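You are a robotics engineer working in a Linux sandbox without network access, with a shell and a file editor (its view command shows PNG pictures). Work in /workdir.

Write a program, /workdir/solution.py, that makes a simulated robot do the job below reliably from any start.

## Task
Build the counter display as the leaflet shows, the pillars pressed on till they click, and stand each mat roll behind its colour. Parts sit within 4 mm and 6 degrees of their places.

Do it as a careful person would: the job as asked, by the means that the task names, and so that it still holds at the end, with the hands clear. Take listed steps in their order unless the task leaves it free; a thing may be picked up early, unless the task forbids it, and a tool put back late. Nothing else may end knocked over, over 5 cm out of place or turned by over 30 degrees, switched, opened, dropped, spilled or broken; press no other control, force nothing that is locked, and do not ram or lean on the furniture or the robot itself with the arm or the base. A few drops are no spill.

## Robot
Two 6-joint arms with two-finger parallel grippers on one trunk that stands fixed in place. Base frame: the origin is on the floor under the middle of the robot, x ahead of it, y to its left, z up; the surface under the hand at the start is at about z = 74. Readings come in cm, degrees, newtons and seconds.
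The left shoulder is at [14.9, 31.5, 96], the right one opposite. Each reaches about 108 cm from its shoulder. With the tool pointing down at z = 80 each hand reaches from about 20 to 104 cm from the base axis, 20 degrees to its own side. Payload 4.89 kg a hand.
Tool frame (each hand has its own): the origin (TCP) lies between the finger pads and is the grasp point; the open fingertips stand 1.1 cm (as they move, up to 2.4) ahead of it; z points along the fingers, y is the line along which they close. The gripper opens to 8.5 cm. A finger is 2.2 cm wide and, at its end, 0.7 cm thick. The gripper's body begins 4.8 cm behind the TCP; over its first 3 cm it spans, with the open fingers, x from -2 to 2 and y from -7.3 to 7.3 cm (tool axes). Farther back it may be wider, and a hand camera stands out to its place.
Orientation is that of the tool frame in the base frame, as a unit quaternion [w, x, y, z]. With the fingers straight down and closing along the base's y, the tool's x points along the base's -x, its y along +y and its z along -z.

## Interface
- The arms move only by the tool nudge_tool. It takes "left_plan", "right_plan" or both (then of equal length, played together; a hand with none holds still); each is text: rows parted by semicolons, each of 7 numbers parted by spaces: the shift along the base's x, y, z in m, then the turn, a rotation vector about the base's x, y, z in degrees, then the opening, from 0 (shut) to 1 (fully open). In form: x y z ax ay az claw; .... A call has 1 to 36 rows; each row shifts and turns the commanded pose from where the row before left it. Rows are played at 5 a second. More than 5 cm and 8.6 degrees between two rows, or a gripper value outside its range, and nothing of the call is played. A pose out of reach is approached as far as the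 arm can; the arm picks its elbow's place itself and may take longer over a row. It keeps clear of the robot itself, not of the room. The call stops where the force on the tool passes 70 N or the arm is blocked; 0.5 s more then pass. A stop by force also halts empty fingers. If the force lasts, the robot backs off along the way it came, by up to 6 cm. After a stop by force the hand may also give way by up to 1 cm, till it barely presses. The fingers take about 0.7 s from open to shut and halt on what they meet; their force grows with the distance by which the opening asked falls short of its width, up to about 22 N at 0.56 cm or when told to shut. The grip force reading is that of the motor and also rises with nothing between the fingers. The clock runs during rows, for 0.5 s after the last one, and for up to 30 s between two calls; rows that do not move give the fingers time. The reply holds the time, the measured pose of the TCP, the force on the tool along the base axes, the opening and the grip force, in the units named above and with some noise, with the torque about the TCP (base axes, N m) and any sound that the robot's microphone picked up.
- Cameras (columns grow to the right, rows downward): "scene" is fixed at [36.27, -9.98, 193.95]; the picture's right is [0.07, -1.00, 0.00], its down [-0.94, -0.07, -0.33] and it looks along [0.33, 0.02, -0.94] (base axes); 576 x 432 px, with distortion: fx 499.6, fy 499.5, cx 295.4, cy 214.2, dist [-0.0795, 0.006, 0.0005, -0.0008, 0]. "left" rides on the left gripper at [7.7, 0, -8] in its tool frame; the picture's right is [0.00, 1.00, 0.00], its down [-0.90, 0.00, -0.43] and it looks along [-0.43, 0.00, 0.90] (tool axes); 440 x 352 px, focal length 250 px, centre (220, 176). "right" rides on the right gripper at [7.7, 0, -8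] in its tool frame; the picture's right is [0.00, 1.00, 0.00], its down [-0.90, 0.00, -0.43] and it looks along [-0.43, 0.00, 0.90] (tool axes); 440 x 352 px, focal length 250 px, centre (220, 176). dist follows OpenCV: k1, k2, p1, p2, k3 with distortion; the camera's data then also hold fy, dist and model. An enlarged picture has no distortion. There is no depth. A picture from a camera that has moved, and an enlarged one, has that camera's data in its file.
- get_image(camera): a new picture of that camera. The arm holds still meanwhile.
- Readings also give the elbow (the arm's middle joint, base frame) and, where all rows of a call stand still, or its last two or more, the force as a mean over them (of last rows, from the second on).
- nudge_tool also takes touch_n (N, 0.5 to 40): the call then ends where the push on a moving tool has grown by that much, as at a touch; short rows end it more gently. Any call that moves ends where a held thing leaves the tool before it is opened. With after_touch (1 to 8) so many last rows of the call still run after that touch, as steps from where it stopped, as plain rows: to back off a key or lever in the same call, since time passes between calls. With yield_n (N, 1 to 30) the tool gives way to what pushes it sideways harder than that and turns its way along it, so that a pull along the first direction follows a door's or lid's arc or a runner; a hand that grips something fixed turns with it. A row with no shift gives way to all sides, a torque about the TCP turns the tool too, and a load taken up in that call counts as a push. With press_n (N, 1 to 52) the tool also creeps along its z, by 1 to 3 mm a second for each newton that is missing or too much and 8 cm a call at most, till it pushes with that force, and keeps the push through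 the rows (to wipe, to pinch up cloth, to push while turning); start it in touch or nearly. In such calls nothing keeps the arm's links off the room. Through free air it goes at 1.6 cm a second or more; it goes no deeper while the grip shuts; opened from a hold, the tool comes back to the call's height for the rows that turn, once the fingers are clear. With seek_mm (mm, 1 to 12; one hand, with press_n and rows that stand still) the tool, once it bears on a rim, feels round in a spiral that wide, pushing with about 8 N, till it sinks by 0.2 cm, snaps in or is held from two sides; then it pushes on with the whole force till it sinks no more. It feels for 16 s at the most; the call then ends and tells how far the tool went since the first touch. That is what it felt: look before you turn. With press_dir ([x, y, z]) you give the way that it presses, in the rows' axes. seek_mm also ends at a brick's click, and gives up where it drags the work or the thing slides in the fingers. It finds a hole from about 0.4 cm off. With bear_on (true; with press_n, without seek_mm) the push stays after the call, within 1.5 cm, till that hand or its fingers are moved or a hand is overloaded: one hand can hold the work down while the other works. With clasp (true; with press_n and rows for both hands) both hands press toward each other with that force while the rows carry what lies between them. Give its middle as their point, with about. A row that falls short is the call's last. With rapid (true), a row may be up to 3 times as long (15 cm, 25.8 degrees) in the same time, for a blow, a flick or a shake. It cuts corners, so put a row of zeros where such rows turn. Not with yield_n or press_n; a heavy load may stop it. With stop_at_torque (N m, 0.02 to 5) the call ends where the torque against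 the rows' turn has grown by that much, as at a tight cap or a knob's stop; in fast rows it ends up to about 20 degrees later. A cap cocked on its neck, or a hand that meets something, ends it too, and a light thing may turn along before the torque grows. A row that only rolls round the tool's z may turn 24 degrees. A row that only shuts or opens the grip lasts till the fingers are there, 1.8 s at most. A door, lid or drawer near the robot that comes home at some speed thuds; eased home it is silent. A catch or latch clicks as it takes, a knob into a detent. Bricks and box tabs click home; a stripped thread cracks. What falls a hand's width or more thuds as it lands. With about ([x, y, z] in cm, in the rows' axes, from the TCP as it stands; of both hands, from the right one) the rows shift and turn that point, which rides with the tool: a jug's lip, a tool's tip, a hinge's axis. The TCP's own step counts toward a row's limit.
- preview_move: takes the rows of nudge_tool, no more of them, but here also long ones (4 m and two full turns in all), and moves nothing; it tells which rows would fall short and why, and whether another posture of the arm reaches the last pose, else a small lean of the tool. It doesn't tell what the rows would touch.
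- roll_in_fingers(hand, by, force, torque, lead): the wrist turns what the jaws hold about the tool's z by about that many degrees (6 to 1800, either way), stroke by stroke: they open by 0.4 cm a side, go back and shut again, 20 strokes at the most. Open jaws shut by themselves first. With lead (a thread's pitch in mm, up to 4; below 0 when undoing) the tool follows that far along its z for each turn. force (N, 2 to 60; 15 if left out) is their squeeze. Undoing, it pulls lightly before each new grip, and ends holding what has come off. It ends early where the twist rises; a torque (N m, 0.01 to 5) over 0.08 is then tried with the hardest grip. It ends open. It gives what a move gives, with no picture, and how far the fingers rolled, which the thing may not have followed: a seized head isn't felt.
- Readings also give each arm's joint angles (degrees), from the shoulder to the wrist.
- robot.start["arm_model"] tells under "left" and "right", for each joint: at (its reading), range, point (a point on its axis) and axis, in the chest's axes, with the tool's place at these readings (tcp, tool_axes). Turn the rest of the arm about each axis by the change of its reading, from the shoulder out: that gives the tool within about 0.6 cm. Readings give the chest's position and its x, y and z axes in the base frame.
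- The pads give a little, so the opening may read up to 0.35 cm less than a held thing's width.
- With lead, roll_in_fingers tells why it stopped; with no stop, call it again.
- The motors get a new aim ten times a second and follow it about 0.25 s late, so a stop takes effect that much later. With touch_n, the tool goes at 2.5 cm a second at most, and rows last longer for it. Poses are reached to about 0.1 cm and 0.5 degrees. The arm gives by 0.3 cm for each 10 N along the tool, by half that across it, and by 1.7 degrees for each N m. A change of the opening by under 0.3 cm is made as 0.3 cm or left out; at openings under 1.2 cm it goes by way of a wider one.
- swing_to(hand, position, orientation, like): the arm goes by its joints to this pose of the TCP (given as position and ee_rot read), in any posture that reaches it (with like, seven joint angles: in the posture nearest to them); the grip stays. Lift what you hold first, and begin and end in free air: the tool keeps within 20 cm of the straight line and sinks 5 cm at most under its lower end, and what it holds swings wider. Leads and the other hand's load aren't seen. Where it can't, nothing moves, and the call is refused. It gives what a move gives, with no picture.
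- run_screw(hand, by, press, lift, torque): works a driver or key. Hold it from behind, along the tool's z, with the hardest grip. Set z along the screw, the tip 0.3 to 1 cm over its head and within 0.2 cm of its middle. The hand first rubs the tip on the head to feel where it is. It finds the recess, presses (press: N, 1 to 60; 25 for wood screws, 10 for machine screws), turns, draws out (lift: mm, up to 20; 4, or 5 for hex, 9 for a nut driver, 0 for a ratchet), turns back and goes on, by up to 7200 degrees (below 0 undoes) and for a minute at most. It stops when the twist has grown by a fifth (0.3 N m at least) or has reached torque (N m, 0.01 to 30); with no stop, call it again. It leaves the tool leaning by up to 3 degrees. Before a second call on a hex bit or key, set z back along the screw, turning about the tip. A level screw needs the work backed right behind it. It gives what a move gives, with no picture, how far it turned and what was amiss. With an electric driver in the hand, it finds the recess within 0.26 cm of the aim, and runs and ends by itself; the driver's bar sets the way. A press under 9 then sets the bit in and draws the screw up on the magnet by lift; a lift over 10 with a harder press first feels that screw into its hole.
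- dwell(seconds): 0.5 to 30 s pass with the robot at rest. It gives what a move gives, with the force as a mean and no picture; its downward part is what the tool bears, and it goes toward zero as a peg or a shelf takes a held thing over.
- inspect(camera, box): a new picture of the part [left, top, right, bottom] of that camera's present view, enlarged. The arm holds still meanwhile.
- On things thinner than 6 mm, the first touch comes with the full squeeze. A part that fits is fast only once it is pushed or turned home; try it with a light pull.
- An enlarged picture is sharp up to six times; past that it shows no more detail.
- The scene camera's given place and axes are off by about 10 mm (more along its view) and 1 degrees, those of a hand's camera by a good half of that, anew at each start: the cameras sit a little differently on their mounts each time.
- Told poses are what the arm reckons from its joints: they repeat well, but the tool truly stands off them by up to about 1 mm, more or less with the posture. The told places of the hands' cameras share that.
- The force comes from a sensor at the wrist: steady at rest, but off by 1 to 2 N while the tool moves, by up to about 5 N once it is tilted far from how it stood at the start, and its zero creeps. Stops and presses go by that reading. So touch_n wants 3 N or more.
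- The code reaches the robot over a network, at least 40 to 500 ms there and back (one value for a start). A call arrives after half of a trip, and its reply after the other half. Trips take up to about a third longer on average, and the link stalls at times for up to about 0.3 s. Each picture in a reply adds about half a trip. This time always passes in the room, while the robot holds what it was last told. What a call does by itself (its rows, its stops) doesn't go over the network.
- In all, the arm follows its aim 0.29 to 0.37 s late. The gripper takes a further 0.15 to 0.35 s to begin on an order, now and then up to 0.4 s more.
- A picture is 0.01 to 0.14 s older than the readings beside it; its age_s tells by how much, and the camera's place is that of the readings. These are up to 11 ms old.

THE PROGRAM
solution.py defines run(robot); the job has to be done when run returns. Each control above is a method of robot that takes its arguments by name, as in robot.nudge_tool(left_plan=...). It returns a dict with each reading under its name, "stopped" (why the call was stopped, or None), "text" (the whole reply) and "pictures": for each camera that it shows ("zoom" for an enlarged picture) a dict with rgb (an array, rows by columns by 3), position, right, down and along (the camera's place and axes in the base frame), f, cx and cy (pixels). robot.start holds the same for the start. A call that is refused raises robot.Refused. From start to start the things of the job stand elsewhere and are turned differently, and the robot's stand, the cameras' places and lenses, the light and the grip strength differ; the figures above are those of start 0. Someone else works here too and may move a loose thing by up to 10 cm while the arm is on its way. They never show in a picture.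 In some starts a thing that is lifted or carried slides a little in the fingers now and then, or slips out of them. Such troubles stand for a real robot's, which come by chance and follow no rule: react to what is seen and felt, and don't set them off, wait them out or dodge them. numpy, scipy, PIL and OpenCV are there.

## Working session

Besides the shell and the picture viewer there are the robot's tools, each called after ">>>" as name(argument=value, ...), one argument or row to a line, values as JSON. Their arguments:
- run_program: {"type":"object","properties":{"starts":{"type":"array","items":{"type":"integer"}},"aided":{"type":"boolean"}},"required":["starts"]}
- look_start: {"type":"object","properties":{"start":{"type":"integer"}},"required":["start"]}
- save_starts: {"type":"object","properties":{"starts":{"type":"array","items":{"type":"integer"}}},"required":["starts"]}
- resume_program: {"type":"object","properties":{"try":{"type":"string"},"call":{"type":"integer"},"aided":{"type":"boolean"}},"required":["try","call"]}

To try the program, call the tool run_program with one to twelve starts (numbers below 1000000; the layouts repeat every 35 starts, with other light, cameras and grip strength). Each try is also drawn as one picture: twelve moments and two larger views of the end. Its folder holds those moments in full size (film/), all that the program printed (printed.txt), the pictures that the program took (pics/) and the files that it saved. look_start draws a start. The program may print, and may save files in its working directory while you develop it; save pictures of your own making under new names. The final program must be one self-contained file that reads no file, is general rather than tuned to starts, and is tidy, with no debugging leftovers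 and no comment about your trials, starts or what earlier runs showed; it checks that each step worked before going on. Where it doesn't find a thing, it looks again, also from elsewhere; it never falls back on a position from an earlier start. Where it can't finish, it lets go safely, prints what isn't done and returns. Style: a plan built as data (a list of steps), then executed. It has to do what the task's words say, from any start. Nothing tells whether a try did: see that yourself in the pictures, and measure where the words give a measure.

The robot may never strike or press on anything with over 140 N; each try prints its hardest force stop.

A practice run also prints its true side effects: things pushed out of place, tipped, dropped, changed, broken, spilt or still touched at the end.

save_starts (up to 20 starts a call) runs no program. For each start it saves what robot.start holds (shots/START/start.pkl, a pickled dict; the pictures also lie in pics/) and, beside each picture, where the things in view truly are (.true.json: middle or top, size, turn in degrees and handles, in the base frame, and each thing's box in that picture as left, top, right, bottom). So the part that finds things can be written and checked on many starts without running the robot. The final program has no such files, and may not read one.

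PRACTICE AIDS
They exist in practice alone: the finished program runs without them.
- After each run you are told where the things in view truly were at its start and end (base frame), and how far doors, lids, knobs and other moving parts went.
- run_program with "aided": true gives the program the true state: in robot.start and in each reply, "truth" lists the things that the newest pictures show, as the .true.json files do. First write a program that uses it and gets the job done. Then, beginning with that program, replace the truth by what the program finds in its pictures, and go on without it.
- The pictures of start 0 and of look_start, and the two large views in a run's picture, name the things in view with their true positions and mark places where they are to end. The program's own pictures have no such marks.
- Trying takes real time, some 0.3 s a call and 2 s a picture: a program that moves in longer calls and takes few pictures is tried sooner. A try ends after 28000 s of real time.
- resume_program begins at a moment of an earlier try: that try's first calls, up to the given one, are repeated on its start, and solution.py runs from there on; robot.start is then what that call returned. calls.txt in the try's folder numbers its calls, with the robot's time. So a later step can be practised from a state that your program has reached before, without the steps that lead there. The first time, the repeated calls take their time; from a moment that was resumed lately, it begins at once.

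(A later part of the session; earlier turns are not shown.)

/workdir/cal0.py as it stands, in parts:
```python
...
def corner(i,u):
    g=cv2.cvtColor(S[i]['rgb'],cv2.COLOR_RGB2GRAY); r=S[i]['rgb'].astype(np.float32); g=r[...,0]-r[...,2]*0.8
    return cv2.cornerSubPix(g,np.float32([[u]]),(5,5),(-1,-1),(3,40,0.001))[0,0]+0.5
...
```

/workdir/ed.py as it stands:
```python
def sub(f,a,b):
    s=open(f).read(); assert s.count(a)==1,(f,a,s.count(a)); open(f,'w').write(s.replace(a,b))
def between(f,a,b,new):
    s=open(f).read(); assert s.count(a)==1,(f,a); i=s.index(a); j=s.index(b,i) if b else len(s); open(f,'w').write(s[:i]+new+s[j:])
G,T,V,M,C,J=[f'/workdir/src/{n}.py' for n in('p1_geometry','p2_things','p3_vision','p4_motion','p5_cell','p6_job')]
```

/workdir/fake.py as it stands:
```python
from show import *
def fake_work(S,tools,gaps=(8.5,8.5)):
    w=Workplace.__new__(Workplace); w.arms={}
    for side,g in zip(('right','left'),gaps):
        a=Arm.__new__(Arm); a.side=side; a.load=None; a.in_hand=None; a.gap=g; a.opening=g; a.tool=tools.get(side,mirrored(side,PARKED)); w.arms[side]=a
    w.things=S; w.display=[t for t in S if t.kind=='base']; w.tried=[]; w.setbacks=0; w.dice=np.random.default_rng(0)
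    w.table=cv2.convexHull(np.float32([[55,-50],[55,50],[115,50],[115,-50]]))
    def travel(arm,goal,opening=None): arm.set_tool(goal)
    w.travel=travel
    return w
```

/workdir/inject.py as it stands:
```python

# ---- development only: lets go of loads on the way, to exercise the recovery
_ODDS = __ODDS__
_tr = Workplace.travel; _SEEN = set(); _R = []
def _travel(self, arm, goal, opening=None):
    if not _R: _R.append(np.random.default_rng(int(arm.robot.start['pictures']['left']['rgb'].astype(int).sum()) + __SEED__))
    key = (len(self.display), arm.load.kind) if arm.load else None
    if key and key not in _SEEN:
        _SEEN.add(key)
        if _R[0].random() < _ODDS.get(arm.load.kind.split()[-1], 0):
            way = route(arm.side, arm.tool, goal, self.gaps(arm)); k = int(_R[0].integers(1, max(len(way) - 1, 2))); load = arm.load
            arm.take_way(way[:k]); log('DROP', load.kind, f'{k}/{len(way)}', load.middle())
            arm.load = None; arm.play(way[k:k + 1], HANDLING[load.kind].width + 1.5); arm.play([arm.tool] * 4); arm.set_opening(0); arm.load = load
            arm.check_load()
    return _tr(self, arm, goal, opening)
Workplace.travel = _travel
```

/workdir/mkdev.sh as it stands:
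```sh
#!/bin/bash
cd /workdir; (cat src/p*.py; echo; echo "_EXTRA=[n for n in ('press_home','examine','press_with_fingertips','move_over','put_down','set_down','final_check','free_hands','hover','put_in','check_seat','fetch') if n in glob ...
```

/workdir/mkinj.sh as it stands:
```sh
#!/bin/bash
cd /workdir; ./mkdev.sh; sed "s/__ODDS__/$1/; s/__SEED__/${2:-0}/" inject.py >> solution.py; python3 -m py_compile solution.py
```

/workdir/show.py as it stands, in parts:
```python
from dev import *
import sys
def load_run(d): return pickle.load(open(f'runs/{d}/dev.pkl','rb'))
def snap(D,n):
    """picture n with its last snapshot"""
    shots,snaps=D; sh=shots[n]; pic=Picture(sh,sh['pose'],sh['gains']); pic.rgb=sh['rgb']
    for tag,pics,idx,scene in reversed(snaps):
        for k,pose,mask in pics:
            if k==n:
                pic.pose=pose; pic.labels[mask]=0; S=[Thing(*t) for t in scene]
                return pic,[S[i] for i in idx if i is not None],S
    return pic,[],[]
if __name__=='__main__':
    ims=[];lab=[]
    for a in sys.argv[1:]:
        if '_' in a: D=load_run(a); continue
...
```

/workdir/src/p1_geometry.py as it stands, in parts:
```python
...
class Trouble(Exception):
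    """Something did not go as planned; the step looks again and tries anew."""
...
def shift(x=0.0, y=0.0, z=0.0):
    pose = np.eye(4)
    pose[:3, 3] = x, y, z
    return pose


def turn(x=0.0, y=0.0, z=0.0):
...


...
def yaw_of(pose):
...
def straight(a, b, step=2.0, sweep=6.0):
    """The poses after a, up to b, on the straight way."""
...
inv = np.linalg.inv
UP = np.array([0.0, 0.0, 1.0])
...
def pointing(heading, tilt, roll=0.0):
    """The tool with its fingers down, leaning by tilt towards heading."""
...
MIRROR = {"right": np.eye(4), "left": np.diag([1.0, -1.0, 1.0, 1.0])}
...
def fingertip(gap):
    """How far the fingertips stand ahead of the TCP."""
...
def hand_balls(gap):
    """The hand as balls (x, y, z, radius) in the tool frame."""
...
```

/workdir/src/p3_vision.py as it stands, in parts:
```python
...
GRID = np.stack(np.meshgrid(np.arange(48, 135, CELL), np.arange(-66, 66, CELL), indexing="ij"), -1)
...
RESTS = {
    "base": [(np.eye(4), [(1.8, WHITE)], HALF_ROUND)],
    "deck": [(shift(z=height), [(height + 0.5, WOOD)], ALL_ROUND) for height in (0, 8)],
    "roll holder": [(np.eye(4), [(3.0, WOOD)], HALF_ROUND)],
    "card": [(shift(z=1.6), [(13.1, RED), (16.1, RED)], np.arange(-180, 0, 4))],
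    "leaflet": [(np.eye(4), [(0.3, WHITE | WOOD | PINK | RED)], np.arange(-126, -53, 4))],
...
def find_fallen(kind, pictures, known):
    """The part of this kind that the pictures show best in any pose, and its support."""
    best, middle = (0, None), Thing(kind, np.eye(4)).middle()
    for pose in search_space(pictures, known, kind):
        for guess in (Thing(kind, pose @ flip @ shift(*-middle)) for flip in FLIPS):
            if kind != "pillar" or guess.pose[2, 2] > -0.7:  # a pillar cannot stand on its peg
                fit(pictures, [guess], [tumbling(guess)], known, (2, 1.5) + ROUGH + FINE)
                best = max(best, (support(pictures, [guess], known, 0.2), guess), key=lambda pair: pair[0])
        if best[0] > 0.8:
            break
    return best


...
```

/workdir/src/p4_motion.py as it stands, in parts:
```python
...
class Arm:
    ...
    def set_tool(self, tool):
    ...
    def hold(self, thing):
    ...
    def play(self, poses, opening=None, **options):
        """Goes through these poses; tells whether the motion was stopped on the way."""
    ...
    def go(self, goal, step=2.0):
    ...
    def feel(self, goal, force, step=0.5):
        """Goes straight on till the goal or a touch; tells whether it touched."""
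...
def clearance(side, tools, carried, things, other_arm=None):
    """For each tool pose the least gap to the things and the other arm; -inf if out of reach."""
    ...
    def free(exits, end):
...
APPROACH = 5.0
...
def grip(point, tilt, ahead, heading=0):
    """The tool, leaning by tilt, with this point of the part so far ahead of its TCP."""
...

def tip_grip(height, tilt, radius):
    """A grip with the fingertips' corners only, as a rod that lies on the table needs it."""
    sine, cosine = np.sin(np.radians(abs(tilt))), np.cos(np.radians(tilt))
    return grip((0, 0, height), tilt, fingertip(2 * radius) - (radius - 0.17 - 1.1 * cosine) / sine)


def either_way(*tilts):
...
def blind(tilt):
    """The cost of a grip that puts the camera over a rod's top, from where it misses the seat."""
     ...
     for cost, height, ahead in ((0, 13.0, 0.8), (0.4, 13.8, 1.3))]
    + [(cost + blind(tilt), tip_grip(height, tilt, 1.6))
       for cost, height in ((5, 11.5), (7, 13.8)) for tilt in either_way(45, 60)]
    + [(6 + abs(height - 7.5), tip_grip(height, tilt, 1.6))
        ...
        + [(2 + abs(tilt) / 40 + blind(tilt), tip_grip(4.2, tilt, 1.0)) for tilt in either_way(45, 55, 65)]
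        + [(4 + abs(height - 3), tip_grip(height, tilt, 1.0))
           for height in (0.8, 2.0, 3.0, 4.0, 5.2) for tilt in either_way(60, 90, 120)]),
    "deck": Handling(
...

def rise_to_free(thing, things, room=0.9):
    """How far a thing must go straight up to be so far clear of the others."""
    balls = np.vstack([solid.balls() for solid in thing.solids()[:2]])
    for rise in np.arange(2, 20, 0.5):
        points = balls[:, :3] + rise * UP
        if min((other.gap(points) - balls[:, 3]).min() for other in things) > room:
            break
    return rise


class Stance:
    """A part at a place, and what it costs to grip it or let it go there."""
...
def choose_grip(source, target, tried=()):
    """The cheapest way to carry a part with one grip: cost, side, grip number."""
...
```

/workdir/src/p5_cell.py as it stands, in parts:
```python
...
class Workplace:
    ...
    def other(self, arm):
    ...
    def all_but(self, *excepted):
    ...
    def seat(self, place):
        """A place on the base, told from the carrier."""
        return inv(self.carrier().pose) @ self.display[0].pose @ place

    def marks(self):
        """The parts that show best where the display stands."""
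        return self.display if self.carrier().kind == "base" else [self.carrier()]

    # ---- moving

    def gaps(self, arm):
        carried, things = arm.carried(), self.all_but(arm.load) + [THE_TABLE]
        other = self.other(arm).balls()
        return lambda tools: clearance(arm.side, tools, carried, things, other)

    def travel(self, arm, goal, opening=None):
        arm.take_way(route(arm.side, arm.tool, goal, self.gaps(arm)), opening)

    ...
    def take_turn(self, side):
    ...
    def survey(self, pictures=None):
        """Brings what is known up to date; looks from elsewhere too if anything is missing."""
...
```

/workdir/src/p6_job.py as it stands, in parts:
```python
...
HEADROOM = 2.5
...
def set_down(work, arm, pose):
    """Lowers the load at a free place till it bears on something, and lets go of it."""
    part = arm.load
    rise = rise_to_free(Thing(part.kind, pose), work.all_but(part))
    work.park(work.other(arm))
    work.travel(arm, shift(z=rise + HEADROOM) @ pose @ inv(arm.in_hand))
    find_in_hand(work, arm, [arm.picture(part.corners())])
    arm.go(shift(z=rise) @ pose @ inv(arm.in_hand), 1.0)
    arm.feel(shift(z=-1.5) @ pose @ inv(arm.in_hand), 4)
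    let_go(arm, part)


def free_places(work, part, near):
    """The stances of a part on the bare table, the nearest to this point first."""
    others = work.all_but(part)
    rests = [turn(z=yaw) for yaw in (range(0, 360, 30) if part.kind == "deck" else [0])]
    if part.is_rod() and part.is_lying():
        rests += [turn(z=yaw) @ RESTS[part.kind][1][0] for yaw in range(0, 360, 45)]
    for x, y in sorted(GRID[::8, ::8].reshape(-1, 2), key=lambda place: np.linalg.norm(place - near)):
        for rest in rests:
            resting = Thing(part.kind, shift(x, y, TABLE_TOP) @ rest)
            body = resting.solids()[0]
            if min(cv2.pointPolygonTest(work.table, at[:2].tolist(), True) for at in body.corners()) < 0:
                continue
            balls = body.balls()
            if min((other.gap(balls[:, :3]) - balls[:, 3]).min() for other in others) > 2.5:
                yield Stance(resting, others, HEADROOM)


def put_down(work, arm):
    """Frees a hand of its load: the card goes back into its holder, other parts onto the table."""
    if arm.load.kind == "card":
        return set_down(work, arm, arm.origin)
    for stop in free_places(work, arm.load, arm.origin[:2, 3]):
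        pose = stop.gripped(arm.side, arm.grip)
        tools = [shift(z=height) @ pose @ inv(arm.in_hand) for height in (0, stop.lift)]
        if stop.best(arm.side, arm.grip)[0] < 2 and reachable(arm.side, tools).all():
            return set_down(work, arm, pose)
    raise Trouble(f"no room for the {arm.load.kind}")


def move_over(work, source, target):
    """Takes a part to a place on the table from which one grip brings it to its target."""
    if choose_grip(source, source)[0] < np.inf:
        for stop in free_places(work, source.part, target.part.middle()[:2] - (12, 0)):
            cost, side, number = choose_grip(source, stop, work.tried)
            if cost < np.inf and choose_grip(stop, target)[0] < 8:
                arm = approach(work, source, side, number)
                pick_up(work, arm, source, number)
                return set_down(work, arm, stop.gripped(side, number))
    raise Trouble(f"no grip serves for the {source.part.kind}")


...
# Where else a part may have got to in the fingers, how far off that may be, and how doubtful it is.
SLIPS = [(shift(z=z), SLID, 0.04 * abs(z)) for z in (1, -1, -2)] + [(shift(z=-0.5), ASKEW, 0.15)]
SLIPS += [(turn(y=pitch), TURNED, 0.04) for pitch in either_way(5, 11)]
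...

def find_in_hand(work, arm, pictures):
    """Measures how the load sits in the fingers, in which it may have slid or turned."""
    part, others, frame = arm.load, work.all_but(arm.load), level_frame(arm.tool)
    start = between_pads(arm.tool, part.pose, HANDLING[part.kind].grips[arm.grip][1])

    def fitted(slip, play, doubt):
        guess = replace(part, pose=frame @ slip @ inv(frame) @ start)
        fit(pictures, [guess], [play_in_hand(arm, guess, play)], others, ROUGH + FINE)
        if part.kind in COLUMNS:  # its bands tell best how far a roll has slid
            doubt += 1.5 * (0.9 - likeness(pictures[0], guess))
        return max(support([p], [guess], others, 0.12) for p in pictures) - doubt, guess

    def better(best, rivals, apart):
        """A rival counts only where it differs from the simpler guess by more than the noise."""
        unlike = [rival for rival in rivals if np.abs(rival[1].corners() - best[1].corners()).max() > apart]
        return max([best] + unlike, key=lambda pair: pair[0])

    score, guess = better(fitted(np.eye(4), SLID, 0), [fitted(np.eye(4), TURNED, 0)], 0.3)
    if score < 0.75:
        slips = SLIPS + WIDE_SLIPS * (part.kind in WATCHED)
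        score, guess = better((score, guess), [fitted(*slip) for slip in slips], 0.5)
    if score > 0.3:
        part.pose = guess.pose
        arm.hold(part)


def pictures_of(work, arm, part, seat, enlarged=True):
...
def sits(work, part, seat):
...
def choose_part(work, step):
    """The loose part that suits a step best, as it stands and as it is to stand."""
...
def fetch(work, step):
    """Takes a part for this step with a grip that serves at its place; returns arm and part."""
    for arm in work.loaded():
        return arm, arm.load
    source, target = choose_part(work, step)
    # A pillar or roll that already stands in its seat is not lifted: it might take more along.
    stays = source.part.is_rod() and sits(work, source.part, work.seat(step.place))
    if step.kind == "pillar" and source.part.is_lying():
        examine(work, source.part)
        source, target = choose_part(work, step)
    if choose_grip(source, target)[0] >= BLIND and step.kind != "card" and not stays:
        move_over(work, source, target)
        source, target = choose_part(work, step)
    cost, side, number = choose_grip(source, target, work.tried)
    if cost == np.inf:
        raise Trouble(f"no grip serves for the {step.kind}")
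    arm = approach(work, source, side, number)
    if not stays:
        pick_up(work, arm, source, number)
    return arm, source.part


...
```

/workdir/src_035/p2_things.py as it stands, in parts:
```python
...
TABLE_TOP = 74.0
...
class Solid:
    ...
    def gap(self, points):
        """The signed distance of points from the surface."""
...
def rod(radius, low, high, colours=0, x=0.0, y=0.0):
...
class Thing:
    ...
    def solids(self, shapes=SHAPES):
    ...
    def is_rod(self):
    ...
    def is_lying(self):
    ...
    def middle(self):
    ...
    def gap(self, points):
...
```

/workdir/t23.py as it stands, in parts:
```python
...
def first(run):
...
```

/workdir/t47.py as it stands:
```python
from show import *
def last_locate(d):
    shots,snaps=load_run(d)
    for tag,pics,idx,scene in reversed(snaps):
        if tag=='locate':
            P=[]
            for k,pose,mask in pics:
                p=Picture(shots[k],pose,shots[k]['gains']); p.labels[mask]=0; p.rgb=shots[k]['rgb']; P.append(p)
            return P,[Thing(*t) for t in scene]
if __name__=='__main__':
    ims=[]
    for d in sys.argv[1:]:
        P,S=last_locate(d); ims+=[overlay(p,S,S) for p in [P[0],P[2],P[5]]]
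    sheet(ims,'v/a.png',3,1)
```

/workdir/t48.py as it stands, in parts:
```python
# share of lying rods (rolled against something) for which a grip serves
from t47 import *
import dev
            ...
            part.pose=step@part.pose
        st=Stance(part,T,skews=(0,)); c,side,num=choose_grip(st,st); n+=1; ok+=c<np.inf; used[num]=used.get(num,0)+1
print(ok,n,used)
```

```bash
cd /workdir && cat > e54.py <<'EOF'
from ed import *
sub(V,'''            if kind != "pillar" or guess.pose[2, 2] > -0.7:  # a pillar cannot stand on its peg
''','''            if kind not in ("pillar", "deck") or guess.pose[2, 2] > -0.5:  # not on peg or rail
''')
sub(M,'''def tip_grip(height, tilt, radius):
    """A grip with the fingertips' corners only, as a rod that lies on the table needs it."""
    sine, cosine = np.sin(np.radians(abs(tilt))), np.cos(np.radians(tilt))
    return grip((0, 0, height), tilt, fingertip(2 * radius) - (radius - 0.17 - 1.1 * cosine) / sine)
''','''def tip_grip(height, tilt, radius, room=0.17):
    """A grip with the fingertips' corners only, so far above what a lying rod rests on."""
    sine, cosine = np.sin(np.radians(abs(tilt))), abs(np.cos(np.radians(tilt)))
    return grip((0, 0, height), tilt, fingertip(2 * radius) - (radius - room - 1.1 * cosine) / sine)
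''')
sub(M,'''    + [(cost + blind(tilt), tip_grip(height, tilt, 1.6))
''','''    + [(cost + blind(tilt), tip_grip(height, tilt, 1.6, 0.4))
''')
sub(M,'''tip_grip(height, tilt, 1.6))
       for height in (7.5''','''tip_grip(height, tilt, 1.6, 0.5))
       for height in (7.5''')
sub(M,'''        + [(4 + abs(height - 3), tip_grip(height, tilt, 1.0))
''','''        + [(4 + abs(height - 3), tip_grip(height, tilt, 1.0, 0.4))
''')
sub(J,'''def move_over(''','''def slide_free(work, rod):
    """Presses on a lying rod that cannot be gripped and drags it lengthwise to where it can."""
    others, axis, balls = work.all_but(rod), rod.pose[:3, 2] * (1, 1, 0), rod.solids()[0].balls()
    top = shift(*rod.middle() + balls[0, 3] * UP)
    tools = [top @ pointing(np.degrees(np.arctan2(axis[1], axis[0])) + about, tilt)
             @ shift(-1.1 * np.sign(tilt), 0, -fingertip(0)) for tilt in (0, 15, -15, 30, -30) for about in (0, 180)]
    for length in sorted(either_way(*range(4, 25, 2)), key=abs):
        track = np.linspace(0 * axis, length * axis, abs(length))
        room = np.min([(other.gap(balls[:, :3] + track[:, None]) - balls[:, 3]).min(1) for other in others], 0)
        end = Stance(Thing(rod.kind, shift(*track[-1]) @ rod.pose), others)
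        if (room.min() < min(room[0] - 0.6, 0) or not work.has_room_for(end.part, 1.0)
                or choose_grip(end, end)[0] == np.inf):
            continue
        for side, tool in product(MIRROR, tools):
            way = [shift(*step) @ tool for step in track]
            above = [shift(z=APPROACH) @ way[0], shift(z=APPROACH) @ way[-1]]
            if clearance(side, way + above, hand_balls(0), others).min() > 0.15:
                arm = work.take_turn(side)
                work.travel(arm, above[0], 0)
                arm.feel(shift(z=-0.5) @ tool, 4)
                arm.play(straight(arm.tool, shift(*track[-1]) @ arm.tool, 0.6), press_n=5, press_dir=[0, 0, -1])
                arm.go(shift(z=APPROACH) @ arm.tool)
                return
    raise Trouble(f"no grip serves for the {rod.kind}")


def move_over(''')
between(J,'def free_places','def put_down','''def free_places(work, part, near):
    """The stances of a part on the bare table, the nearest to this point first."""
    others = work.all_but(part)
    rests = [turn(z=yaw) for yaw in (range(0, 360, 30) if part.kind == "deck" else [0])]
    if part.is_rod() and part.is_lying():
        rests += [turn(z=yaw) @ RESTS[part.kind][1][0] for yaw in range(0, 360, 45)]
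    for x, y in sorted(GRID[::8, ::8].reshape(-1, 2), key=lambda place: np.linalg.norm(place - near)):
        for rest in rests:
            resting = Thing(part.kind, shift(x, y, TABLE_TOP) @ rest)
            if work.is_over_table(resting) and room_around(resting, others) > 2.5:
                yield Stance(resting, others, HEADROOM)


''')
sub(J,'''    others, axis, balls = work.all_but(rod), rod.pose[:3, 2] * (1, 1, 0), rod.solids()[0].balls()
    top = shift(*rod.middle() + balls[0, 3] * UP)
''','''    others, axis = work.all_but(rod), rod.pose[:3, 2] * (1, 1, 0)
    top = shift(*rod.middle() + rod.solids()[0].half[0] * UP)
''')
sub(J,'''        room = np.min([(other.gap(balls[:, :3] + track[:, None]) - balls[:, 3]).min(1) for other in others], 0)
        end = Stance(Thing(rod.kind, shift(*track[-1]) @ rod.pose), others)
        if (room.min() < min(room[0] - 0.6, 0) or not work.has_room_for(end.part, 1.0)
                or choose_grip(end, end)[0] == np.inf):
            continue
''','''        passing = [Thing(rod.kind, shift(*step) @ rod.pose) for step in track]
        rooms, end = [room_around(place, others) for place in passing], Stance(passing[-1], others)
        if min(rooms) < min(rooms[0], 0) - 0.5 or not work.is_over_table(end.part) or choose_grip(end, end)[0] > 6:
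            continue
''')
sub(M,'''def rise_to_free(thing, things, room=0.9):
    """How far a thing must go straight up to be so far clear of the others."""
    balls = np.vstack([solid.balls() for solid in thing.solids()[:2]])
    for rise in np.arange(2, 20, 0.5):
        points = balls[:, :3] + rise * UP
        if min((other.gap(points) - balls[:, 3]).min() for other in things) > room:
            break
    return rise
''','''def room_around(thing, others):
    """The least gap between a thing and the others."""
    balls = np.vstack([solid.balls() for solid in thing.solids()[:2]])
    return min((other.gap(balls[:, :3]) - balls[:, 3]).min() for other in others)


def rise_to_free(thing, others, room=0.9):
    """How far a thing must go straight up to be so far clear of the others."""
    for rise in np.arange(2, 20, 0.5):
        if room_around(Thing(thing.kind, shift(z=rise) @ thing.pose), others) > room:
            break
    return rise
''')
sub(C,'''    # ---- moving
''','''    def is_over_table(self, thing):
        corners = thing.solids()[0].corners()
        return min(cv2.pointPolygonTest(self.table, corner[:2].tolist(), True) for corner in corners) >= 0

    # ---- moving
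''')
sub(J,'''    stays = source.part.is_rod() and sits(work, source.part, work.seat(step.place))
''','''    stays = source.part.is_rod() and sits(work, source.part, work.seat(step.place))
    if source.part.is_rod() and source.part.is_lying() and choose_grip(source, source)[0] == np.inf:
        slide_free(work, source.part)
        work.survey()
        source, target = choose_part(work, step)
''')
sub(J,'''    """Measures how the load sits in the fingers, in which it may have slid or turned."""''','''    """Measures how the load sits in the fingers, in which it may have slid or turned; False if unseen."""''')
sub(J,'''        part.pose = guess.pose
        arm.hold(part)
''','''        part.pose = guess.pose
        arm.hold(part)
    return score > 0.3
''')
sub(J,'''    find_in_hand(work, arm, pictures)
    if not relate''','''    if not find_in_hand(work, arm, pictures):
        raise Trouble(f"the {part.kind} has shifted too far in the fingers")
    if not relate''')
sub(J,'''    arm.go(shift(z=rise) @ pose @ inv(arm.in_hand), 1.0)
    arm.feel(shift(z=-1.5) @ pose @ inv(arm.in_hand), 4)
''','''    if not arm.feel(shift(z=rise) @ pose @ inv(arm.in_hand), 8):
        arm.feel(shift(z=-1.5) @ pose @ inv(arm.in_hand), 4)
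''')
sub(J,'for z in (1, -1, -2)]','for z in (1, -1, -2, -3)]')
EOF
python3 e54.py; cat > t51.py <<'EOF'
from t47 import *
from fake import fake_work
import dev
class Done(Exception): pass
def try_slide(S,part):
    w=fake_work(S,{}); out=[]
    for a in w.arms.values():
        a.feel=lambda g,f,a=a:(a.set_tool(g),True)[1]; a.go=lambda g,s=1:None
        a.play=lambda way,a=a,**k: out.append((a.side,np.round(way[-1][:3,3]-a.tool[:3,3],1),np.round(a.tool[2,2],2)))
    try: slide_free(w,part); return out
    except Trouble: return None
if __name__=='__main__':
  for d in ('036_start43','036_start51','036_start52'):
    P,S=last_locate(d); part=[t for t in S if t.kind=='pillar' and t.is_lying()][0]; st=Stance(part,[t for t in S if t is not part])
    t0=time.time(); print(d,choose_grip(st,st),try_slide(S,part),time.time()-t0)
EOF
python3 t51.py; sed -i 's/^from t47 import \*/from t51 import */; s/ok+=c<np.inf;/ok+=c<np.inf; num=num if c<np.inf else ("slide" if try_slide(T+[part],part) else "none:"+min(T,key=lambda t:room_around(part,[t])).kind);/' t48.py;  python3 t48.py "red roll" | sed 's/np.int64//g' & python3 t48.py pillar | sed 's/np.int64//g'; wait
```

```text
036_start43 (np.float64(8.507240664623533), 'left', np.int64(26)) None 6.399975776672363
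036_start51 (inf, None, None) None 8.09389066696167
036_start52 (inf, None, None) [('right', array([-1.2,  3.8,  0. ]), np.float64(-1.0))] 1.072784423828125
96 120 {(17): 2, (24): 2, 'none:base': 13, (13): 2, (7): 61, (9): 12, (20): 4, 'none:roll holder': 4, (16): 3, 'slide': 1, 'none:leaflet': 2, (18): 2, (19): 1, (28): 2, (23): 2, 'none:card holder': 4, (21): 1, (27): 1, (12): 1}
90 120 {(11): 6, (26): 4, 'slide': 22, (10): 31, (40): 2, (19): 1, (30): 4, (25): 5, (13): 4, (33): 1, 'none:leaflet': 3, 'none:deck': 1, (18): 3, (28): 1, (27): 2, 'none:pillar': 1, 'none:roll holder': 2, (39): 3, (14): 3, (17): 4, (15): 1, (21): 2, (24): 1, (29): 3, (35): 2, (12): 6, 'none:card holder': 1, (37): 1}
```

```bash
cd /workdir && cat > e55.py <<'EOF'
from ed import *
between(J,'def slide_free','def move_over','''def slides(work, rod):
    """The shifts along its axis that take a lying rod to where it can be gripped, shortest first."""
    others, axis = work.all_but(rod), rod.pose[:3, 2] * (1, 1, 0)
    for length in sorted(either_way(*range(4, 25, 2)), key=abs):
        track = [shift(*step) for step in np.linspace(0 * axis, length * axis, abs(length))]
        rooms = [room_around(Thing(rod.kind, step @ rod.pose), others) for step in track]
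        end = Stance(Thing(rod.kind, track[-1] @ rod.pose), others)
        if min(rooms) > min(rooms[0], 0) - 0.5 and work.is_over_table(end.part):
            if choose_grip(end, end)[0] < np.inf:
                yield track


def slide_free(work, rod):
    """Presses the shut fingers on a lying rod that no grip serves for, and drags it free."""
    top = shift(*rod.middle() + rod.solids()[0].half[0] * UP) @ turn(z=yaw_of(rod.pose @ turn(y=-90)))
    tools = [top @ pointing(heading, tilt) @ shift(-1.1 * np.sign(tilt), 0, -fingertip(0))
             for tilt in sorted(either_way(0, 20, 35), key=abs) for heading in range(0, 360, 45)]
    for track in slides(work, rod):
        for tool, side in product(tools, MIRROR):
            way = [shift(z=height) @ step @ tool for height in (0, APPROACH) for step in track]
            if clearance(side, way, hand_balls(0), work.all_but(rod)).min() > 0.15:
                arm = work.take_turn(side)
                work.travel(arm, shift(z=APPROACH) @ tool, 0)
                arm.feel(shift(z=-0.5) @ tool, 4)
                arm.play(straight(arm.tool, track[-1] @ arm.tool, 0.6), press_n=5, press_dir=[0, 0, -1])
                return arm.go(shift(z=APPROACH) @ arm.tool)
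    raise Trouble(f"no grip serves for the {rod.kind}")


''')
EOF
python3 e55.py; python3 t51.py; python3 t48.py "red roll" | sed 's/np.int64//g' & python3 t48.py pillar | sed 's/np.int64//g'; wait
```

```text
036_start43 (np.float64(8.507240664623533), 'left', np.int64(26)) [('right', array([ 3.5, -1.9,  0. ]), np.float64(-1.0))] 1.1728014945983887
036_start51 (inf, None, None) [('left', array([ 7.2, -3.5,  0. ]), np.float64(-0.82))] 3.865661382675171
036_start52 (inf, None, None) [('right', array([-1.2,  3.8,  0. ]), np.float64(-1.0))] 1.1682617664337158
96 120 {(17): 2, (24): 2, 'slide': 11, (13): 2, (7): 61, (9): 12, (20): 4, 'none:roll holder': 2, 'none:base': 5, (16): 3, 'none:leaflet': 2, (18): 2, (19): 1, (28): 2, (23): 2, 'none:card holder': 4, (21): 1, (27): 1, (12): 1}
90 120 {(11): 6, (26): 4, 'slide': 25, (10): 31, (40): 2, (19): 1, (30): 4, (25): 5, (13): 4, (33): 1, (18): 3, (28): 1, (27): 2, 'none:pillar': 1, 'none:roll holder': 2, (39): 3, (14): 3, (17): 4, (15): 1, (21): 2, 'none:leaflet': 1, (24): 1, (29): 3, (35): 2, (12): 6, 'none:card holder': 1, (37): 1}
```

```bash
cd /workdir && sed -i "s/'press_home','examine',/'press_home','examine','slide_free','set_upright',/" mkdev.sh && ./mkinj.sh "dict(pillar=.4,deck=.7,roll=.25,card=.6)"
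```

```text
(no output)
```

>>> run_program(
  starts=[43,49,51,52,53,54,56,57],
  aided=true,
)

```text
start 43: the program ran to its end; ended at 652 s after 209 calls; force stops 0; side effects: cd pillar0 on the floor; picture: runs/037_start43/film.png
truly, at the start (base frame, cm): display base middle [74.4, -6.4, 75.5], turned -2.0 degrees; mat roll middle [75.4, 20.4, 82.1], turned 32.0 degrees; mat roll middle [67.6, 18.0, 82.1], turned 82.0 degrees; header card middle [94.5, 25.2, 83.1], turned -126.0 degrees; mat roll middle [73.0, 28.2, 82.1], turned -118.0 degrees; mat roll middle [72.7, 15.3, 82.1], turned 132.0 degrees; hole deck middle [83.0, -35.9, 75.3], turned 159.0 degrees; mat roll middle [78.1, 25.5, 82.1], turned -68.0 degrees; mat roll middle [70.3, 23.1, 82.1], turned -18.0 degrees; pillar middle [77.8, -17.5, 77.5], turned -110.0 degrees; pillar middle [62.2, -24.7, 77.5], turned -94.0 degrees; pillar middle [61.6, -35.5, 77.5], turned -106.0 degrees; pillar middle [61.2, -31.1, 77.5], turned -100.0 degrees; roll holder middle [72.8, 21.7, 75.6], turned -118.0 degrees
truly, at the end (base frame, cm): display base middle [74.4, -6.4, 75.5], turned -2.0 degrees; mat roll middle [75.4, 20.4, 82.1], turned 32.0 degrees; mat roll middle [67.6, 18.0, 82.1], turned 82.0 degrees; header card middle [94.5, 25.2, 83.1], turned -126.0 degrees; mat roll middle [73.0, 28.2, 82.1], turned -118.0 degrees; mat roll middle [72.7, 15.3, 82.1], turned 132.0 degrees; hole deck middle [83.0, -35.9, 75.3], turned 159.0 degrees; mat roll middle [78.1, 25.5, 82.1], turned -68.0 degrees; mat roll middle [70.3, 23.1, 82.1], turned -18.0 degrees; pillar middle [31.5, -27.4, 1.0], turned -146.0 degrees; pillar middle [85.0, -1.0, 79.6], turned -80.0 degrees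; pillar middle [64.2, -0.3, 79.6], turned -88.0 degrees; pillar middle [84.6, -12.4, 79.6], turned -72.0 degrees
pillar 1 on its stud: the pillar has slipped out of the fingers
pillar 3 on its stud: the pillar has slipped out of the fingers
pillar 4 on its stud: the pillar has slipped out of the fingers
pillar 4 on its stud: the pillar is not where it was
pillar 4 on its stud: the pillar is not where it was
pillar 4 on its stud: the pillar is not where it was
pillar 4 on its stud: the pillar is not where it was
gave up on pillar 4 on its stud
Not done: pillar 4 on its stud, the deck on the pillars, the front purple roll, the back purple roll, the front pink roll, the back pink roll, the front red roll, the back red roll, the header card in its slot

start 49: the program ran to its end; ended at 1237 s after 441 calls; force stops 0; side effects: none; picture: runs/037_start49/film.png
truly, at the start (base frame, cm): display base middle [88.9, -9.0, 75.5], turned -18.0 degrees; mat roll middle [81.0, 21.5, 82.1], turned 81.0 degrees; mat roll middle [77.6, 14.0, 82.1], turned 131.0 degrees; header card middle [96.9, 13.7, 83.1], turned -84.0 degrees; mat roll middle [73.5, 24.9, 82.1], turned -69.0 degrees; mat roll middle [83.0, 16.1, 82.1], turned -179.0 degrees; hole deck middle [90.8, -38.5, 75.3], turned 60.0 degrees; mat roll middle [79.0, 26.9, 82.1], turned -19.0 degrees; mat roll middle [75.6, 19.5, 82.1], turned 31.0 degrees; pillar middle [69.4, -14.7, 75.0], turned -126.0 degrees; pillar middle [73.0, -32.6, 77.5], turned -122.0 degrees; pillar middle [72.4, -24.4, 77.5], turned -118.0 degrees; pillar middle [68.2, -42.8, 75.0], turned 1.0 degrees
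truly, at the end (base frame, cm): display base middle [88.9, -9.0, 75.5], turned -18.0 degrees; mat roll middle [83.8, -5.6, 82.7], turned 18.0 degrees; mat roll middle [82.0, -11.2, 82.7], turned 111.0 degrees; header card middle [88.6, 4.1, 80.4], turned -38.0 degrees; mat roll middle [87.6, -13.1, 82.7], turned -92.0 degrees; mat roll middle [89.3, -7.5, 82.7], turned 146.0 degrees; hole deck middle [88.9, -9.0, 83.3], turned -18.0 degrees; mat roll middle [94.9, -9.4, 82.7], turned 137.0 degrees; mat roll middle [93.0, -14.7, 82.7], turned -27.0 degrees; pillar middle [77.2, -11.2, 79.6], turned -45.0 degrees; pillar middle [97.0, -17.6, 79.6], turned -84.0 degrees; pillar middle [100.5, -6.7, 79.6], turned -105.0 degrees; pillar middle [80.7, -0.4, 79.6], turned -153.0 degrees
pillar 2 on its stud: the pillar has slipped out of the fingers
pillar 4 on its stud: the pillar has slipped out of the fingers
the deck on the pillars: the deck has slipped out of the fingers
the back purple roll: the purple roll has slipped out of the fingers
the front pink roll: the pink roll has slipped out of the fingers
the front red roll: the red roll has slipped out of the fingers
the header card in its slot: the card has slipped out of the fingers
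the header card in its slot: no grip serves for the card
the header card in its slot: no grip serves for the card
the header card in its slot: no grip serves for the card
the header card in its slot: no grip serves for the card
gave up on the header card in its slot
Not done: the header card in its slot

start 51: the program ran to its end; ended at 728 s after 300 calls; force stops 0; side effects: none; picture: runs/037_start51/film.png
truly, at the start (base frame, cm): display base middle [79.1, 6.1, 75.5], turned -25.0 degrees; mat roll middle [78.3, 33.5, 82.1], turned 44.0 degrees; mat roll middle [71.1, 29.6, 82.1], turned 94.0 degrees; header card middle [98.6, 36.9, 83.1], turned -123.0 degrees; mat roll middle [74.4, 40.7, 82.1], turned -106.0 degrees; mat roll middle [76.6, 27.9, 82.1], turned 144.0 degrees; hole deck middle [78.6, -25.3, 75.3], turned -91.0 degrees; mat roll middle [79.9, 39.1, 82.1], turned -56.0 degrees; mat roll middle [72.7, 35.1, 82.1], turned -6.0 degrees; pillar middle [61.2, -1.8, 77.5], turned -89.0 degrees; pillar middle [66.3, -16.0, 77.5], turned -125.0 degrees; pillar middle [63.2, -22.3, 77.5], turned -76.0 degrees; pillar middle [67.4, -21.6, 77.5], turned -70.0 degrees; roll holder middle [75.5, 34.3, 75.6], turned -106.0 degrees
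truly, at the end (base frame, cm): display base middle [79.1, 6.1, 75.5], turned -25.0 degrees; mat roll middle [74.5, 10.0, 82.7], turned -25.0 degrees; mat roll middle [72.0, 4.7, 82.7], turned 69.0 degrees; header card middle [81.4, 11.3, 90.1], turned 155.0 degrees; mat roll middle [77.2, 2.3, 82.7], turned -138.0 degrees; mat roll middle [79.7, 7.6, 82.7], turned -46.0 degrees; hole deck middle [79.0, 6.1, 83.3], turned -25.0 degrees; mat roll middle [84.9, 5.1, 82.7], turned 39.0 degrees; mat roll middle [82.6, -0.1, 82.7], turned -61.0 degrees; pillar middle [90.9, 6.9, 79.6], turned -71.0 degrees; pillar middle [86.2, -3.5, 79.6], turned -119.0 degrees; pillar middle [72.0, 15.6, 79.6], turned -39.0 degrees; pillar middle [67.3, 5.2, 79.6], turned -65.0 degrees
pillar 1 on its stud: the pillar has slipped out of the fingers
pillar 1 on its stud: the arm was stopped on its way
pillar 3 on its stud: the pillar has slipped out of the fingers
The display is built.

start 52: the program ran to its end; ended at 1095 s after 402 calls; force stops 0; side effects: none; picture: runs/037_start52/film.png
truly, at the start (base frame, cm): display base middle [82.0, 0.0, 75.5], turned -90.0 degrees; mat roll middle [85.9, 28.3, 82.1], turned 78.0 degrees; mat roll middle [82.1, 21.0, 82.1], turned 128.0 degrees; header card middle [106.9, 27.5, 83.1], turned -84.0 degrees; mat roll middle [78.6, 32.1, 82.1], turned -72.0 degrees; mat roll middle [87.7, 22.8, 82.1], turned 178.0 degrees; hole deck middle [87.9, -30.6, 75.3], turned -106.0 degrees; mat roll middle [84.1, 33.8, 82.1], turned -22.0 degrees; mat roll middle [80.4, 26.5, 82.1], turned 28.0 degrees; pillar middle [69.7, -5.8, 75.0], turned 129.0 degrees; pillar middle [72.1, -16.5, 75.0], turned -152.0 degrees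; pillar middle [71.9, -28.2, 75.0], turned -175.0 degrees; pillar middle [69.7, -34.0, 77.5], turned -81.0 degrees
truly, at the end (base frame, cm): display base middle [82.1, -0.2, 75.5], turned -90.0 degrees; mat roll middle [83.6, 5.6, 82.7], turned 63.0 degrees; mat roll middle [77.9, 5.6, 82.7], turned -135.0 degrees; header card middle [87.8, -0.3, 90.1], turned -90.0 degrees; mat roll middle [83.7, -0.2, 82.7], turned -88.0 degrees; mat roll middle [77.9, -0.3, 82.7], turned 134.0 degrees; hole deck middle [82.1, -0.3, 83.3], turned -90.0 degrees; mat roll middle [83.6, -6.1, 82.7], turned -27.0 degrees; mat roll middle [77.8, -6.1, 82.7], turned 28.0 degrees; pillar middle [76.4, 10.2, 79.6], turned -151.0 degrees; pillar middle [87.8, -10.6, 79.6], turned 151.0 degrees; pillar middle [76.4, -10.6, 79.6], turned 149.0 degrees; pillar middle [87.8, 10.2, 79.6], turned -51.0 degrees
pillar 3 on its stud: the pillar has slipped out of the fingers
the deck on the pillars: the deck has slipped out of the fingers
the back purple roll: the purple roll has slipped out of the fingers
the back red roll: the red roll has slipped out of the fingers
the header card in its slot: the arm was stopped on its way
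The display is built.

start 53: the program ran to its end; ended at 1389 s after 418 calls; force stops 0; side effects: cd header on the floor; picture: runs/037_start53/film.png
truly, at the start (base frame, cm): display base middle [87.5, -4.7, 75.5], turned 84.0 degrees; mat roll middle [83.2, 23.2, 82.1], turned 30.0 degrees; mat roll middle [75.3, 21.1, 82.1], turned 80.0 degrees; header card middle [104.0, 26.7, 83.1], turned -84.0 degrees; mat roll middle [81.1, 31.1, 82.1], turned -120.0 degrees; mat roll middle [80.3, 18.2, 82.1], turned 130.0 degrees; hole deck middle [96.2, -39.1, 75.3], turned -108.0 degrees; mat roll middle [86.1, 28.2, 82.1], turned -70.0 degrees; mat roll middle [78.2, 26.1, 82.1], turned -20.0 degrees; pillar middle [82.8, -20.6, 77.5], turned -105.0 degrees; pillar middle [72.5, -23.8, 77.5], turned -97.0 degrees; pillar middle [78.4, -32.8, 77.5], turned -83.0 degrees; pillar middle [73.2, -39.3, 77.5], turned -116.0 degrees; roll holder middle [80.7, 24.7, 75.6], turned -120.0 degrees
truly, at the end (base frame, cm): display base middle [87.5, -4.7, 75.5], turned 84.0 degrees; mat roll middle [85.2, -10.3, 82.7], turned -21.0 degrees; mat roll middle [91.0, -10.9, 82.7], turned 74.0 degrees; header card middle [48.5, 8.6, 0.2], turned -151.0 degrees; mat roll middle [85.9, -4.5, 82.7], turned -171.0 degrees; mat roll middle [91.6, -5.2, 82.7], turned 169.0 degrees; hole deck middle [87.5, -4.7, 83.3], turned 84.0 degrees; mat roll middle [86.6, 1.3, 82.7], turned -110.0 degrees; mat roll middle [92.2, 0.7, 82.7], turned -92.0 degrees; pillar middle [92.1, -15.7, 79.6], turned -96.0 degrees; pillar middle [82.9, 6.2, 79.6], turned -175.0 degrees; pillar middle [80.7, -14.5, 79.6], turned -92.0 degrees
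pillar 2 on its stud: the pillar has slipped out of the fingers
the deck on the pillars: the deck has slipped out of the fingers
the back purple roll: the purple roll has slipped out of the fingers
the header card in its slot: the card has slipped out of the fingers
the header card in its slot: no card is to be seen
the header card in its slot: no card is to be seen
the header card in its slot: no card is to be seen
the header card in its slot: no card is to be seen
gave up on the header card in its slot
Not done: the header card in its slot

start 54: the program ran to its end; ended at 43 s after 16 calls; force stops 0; side effects: none; picture: runs/037_start54/film.png
truly, at the start (base frame, cm): display base middle [77.9, -12.9, 75.5], turned -177.0 degrees; mat roll middle [76.1, 13.1, 82.1], turned 46.0 degrees; mat roll middle [69.1, 8.9, 82.1], turned 96.0 degrees; header card middle [94.5, 11.4, 83.1], turned -87.0 degrees; mat roll middle [71.9, 20.1, 82.1], turned -104.0 degrees; mat roll middle [74.7, 7.4, 82.1], turned 146.0 degrees; hole deck middle [83.8, -40.3, 75.3], turned -161.0 degrees; mat roll middle [77.6, 18.7, 82.1], turned -54.0 degrees; mat roll middle [70.5, 14.5, 82.1], turned -4.0 degrees; pillar middle [63.9, -26.4, 77.5], turned -97.0 degrees; pillar middle [67.0, -32.8, 77.5], turned -105.0 degrees; pillar middle [73.7, -25.2, 77.5], turned -101.0 degrees; pillar middle [66.1, -46.1, 77.5], turned -56.0 degrees
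truly, at the end (base frame, cm): display base middle [77.9, -12.9, 75.5], turned -177.0 degrees; mat roll middle [76.1, 13.1, 82.1], turned 46.0 degrees; mat roll middle [69.1, 8.9, 82.1], turned 96.0 degrees; header card middle [94.5, 11.4, 83.1], turned -87.0 degrees; mat roll middle [71.9, 20.1, 82.1], turned -104.0 degrees; mat roll middle [74.7, 7.4, 82.1], turned 146.0 degrees; hole deck middle [83.8, -40.3, 75.3], turned -161.0 degrees; mat roll middle [77.6, 18.7, 82.1], turned -54.0 degrees; mat roll middle [70.5, 14.5, 82.1], turned -4.0 degrees; pillar middle [63.9, -26.4, 77.5], turned -97.0 degrees; pillar middle [67.0, -32.8, 77.5], turned -105.0 degrees; pillar middle [73.7, -25.2, 77.5], turned -101.0 degrees; pillar middle [66.1, -46.1, 77.5], turned -56.0 degrees
no place to look from
Not done: everything

start 56: the program ran to its end; ended at 1011 s after 394 calls; force stops 0; side effects: none; picture: runs/037_start56/film.png
truly, at the start (base frame, cm): display base middle [79.0, -6.3, 75.5], turned -169.0 degrees; mat roll middle [71.0, 16.6, 82.1], turned 69.0 degrees; mat roll middle [66.1, 10.0, 82.1], turned 119.0 degrees; header card middle [86.2, 25.2, 83.1], turned -106.0 degrees; mat roll middle [64.4, 21.4, 82.1], turned -81.0 degrees; mat roll middle [71.8, 10.8, 82.1], turned 169.0 degrees; hole deck middle [82.3, -31.5, 75.3], turned -85.0 degrees; mat roll middle [70.1, 22.3, 82.1], turned -31.0 degrees; mat roll middle [65.2, 15.7, 82.1], turned 19.0 degrees; pillar middle [64.0, -22.9, 77.5], turned -92.0 degrees; pillar middle [68.9, -22.3, 77.5], turned -76.0 degrees; pillar middle [69.7, -36.9, 75.0], turned 82.0 degrees; pillar middle [64.0, -31.4, 75.0], turned 143.0 degrees; roll holder middle [68.1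, 16.1, 75.6], turned -81.0 degrees; card holder middle [86.2, 25.2, 75.7], turned -106.0 degrees
truly, at the end (base frame, cm): display base middle [78.9, -6.4, 75.5], turned -169.0 degrees; mat roll middle [83.7, -1.1, 82.7], turned 154.0 degrees; mat roll middle [84.7, -6.8, 82.7], turned 69.0 degrees; header card middle [79.9, -12.0, 90.1], turned -169.0 degrees; mat roll middle [78.0, -2.2, 82.7], turned -86.0 degrees; mat roll middle [79.1, -7.9, 82.7], turned 150.0 degrees; hole deck middle [78.8, -6.4, 83.3], turned -169.0 degrees; mat roll middle [73.4, -8.9, 82.7], turned -54.0 degrees; mat roll middle [72.3, -3.2, 82.7], turned -1.0 degrees; pillar middle [90.2, -10.0, 79.6], turned -142.0 degrees; pillar middle [88.1, 1.2, 79.6], turned -51.0 degrees; pillar middle [69.8, -13.9, 79.6], turned -146.0 degrees; pillar middle [67.6, -2.7, 79.6], turned -155.0 degrees
pillar 1 on its stud: the pillar has slipped out of the fingers
pillar 2 on its stud: the pillar has slipped out of the fingers
pillar 4 on its stud: the pillar has slipped out of the fingers
the deck on the pillars: the deck has slipped out of the fingers
The display is built.

start 57: the program ran to its end; ended at 841 s after 332 calls; force stops 0; side effects: none; picture: runs/037_start57/film.png
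truly, at the start (base frame, cm): display base middle [80.7, 3.2, 75.5], turned 79.0 degrees; mat roll middle [70.6, 29.3, 82.1], turned 64.0 degrees; mat roll middle [65.2, 23.2, 82.1], turned 114.0 degrees; header card middle [98.0, 34.7, 83.1], turned -63.0 degrees; mat roll middle [64.4, 34.7, 82.1], turned -86.0 degrees; mat roll middle [71.0, 23.5, 82.1], turned 164.0 degrees; hole deck middle [82.4, -28.2, 75.3], turned -96.0 degrees; mat roll middle [70.2, 35.1, 82.1], turned -36.0 degrees; mat roll middle [64.8, 28.9, 82.1], turned 14.0 degrees; pillar middle [65.7, -4.2, 75.0], turned 155.0 degrees; pillar middle [63.4, -12.9, 77.5], turned -118.0 degrees; pillar middle [68.1, -16.7, 77.5], turned -104.0 degrees; pillar middle [69.9, -22.3, 77.5], turned -114.0 degrees; roll holder middle [67.7, 29.1, 75.6], turned -86.0 degrees
truly, at the end (base frame, cm): display base middle [80.7, 3.2, 75.5], turned 79.0 degrees; mat roll middle [77.9, -2.2, 82.7], turned -10.0 degrees; mat roll middle [83.6, -3.3, 82.7], turned 88.0 degrees; header card middle [75.0, 4.2, 90.1], turned -100.0 degrees; mat roll middle [79.0, 3.5, 82.7], turned -142.0 degrees; mat roll middle [84.8, 2.5, 82.7], turned -177.0 degrees; hole deck middle [80.7, 3.2, 83.3], turned 79.0 degrees; mat roll middle [80.1, 9.2, 82.7], turned -92.0 degrees; mat roll middle [85.9, 8.1, 82.7], turned -85.0 degrees; pillar middle [73.1, -5.9, 79.6], turned -137.0 degrees; pillar middle [88.2, 12.3, 79.6], turned -99.0 degrees; pillar middle [77.1, 14.5, 79.6], turned -84.0 degrees; pillar middle [84.3, -8.1, 79.6], turned -110.0 degrees
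pillar 4 on its stud: the pillar has slipped out of the fingers
the back red roll: the red roll has slipped out of the fingers
The display is built.
```

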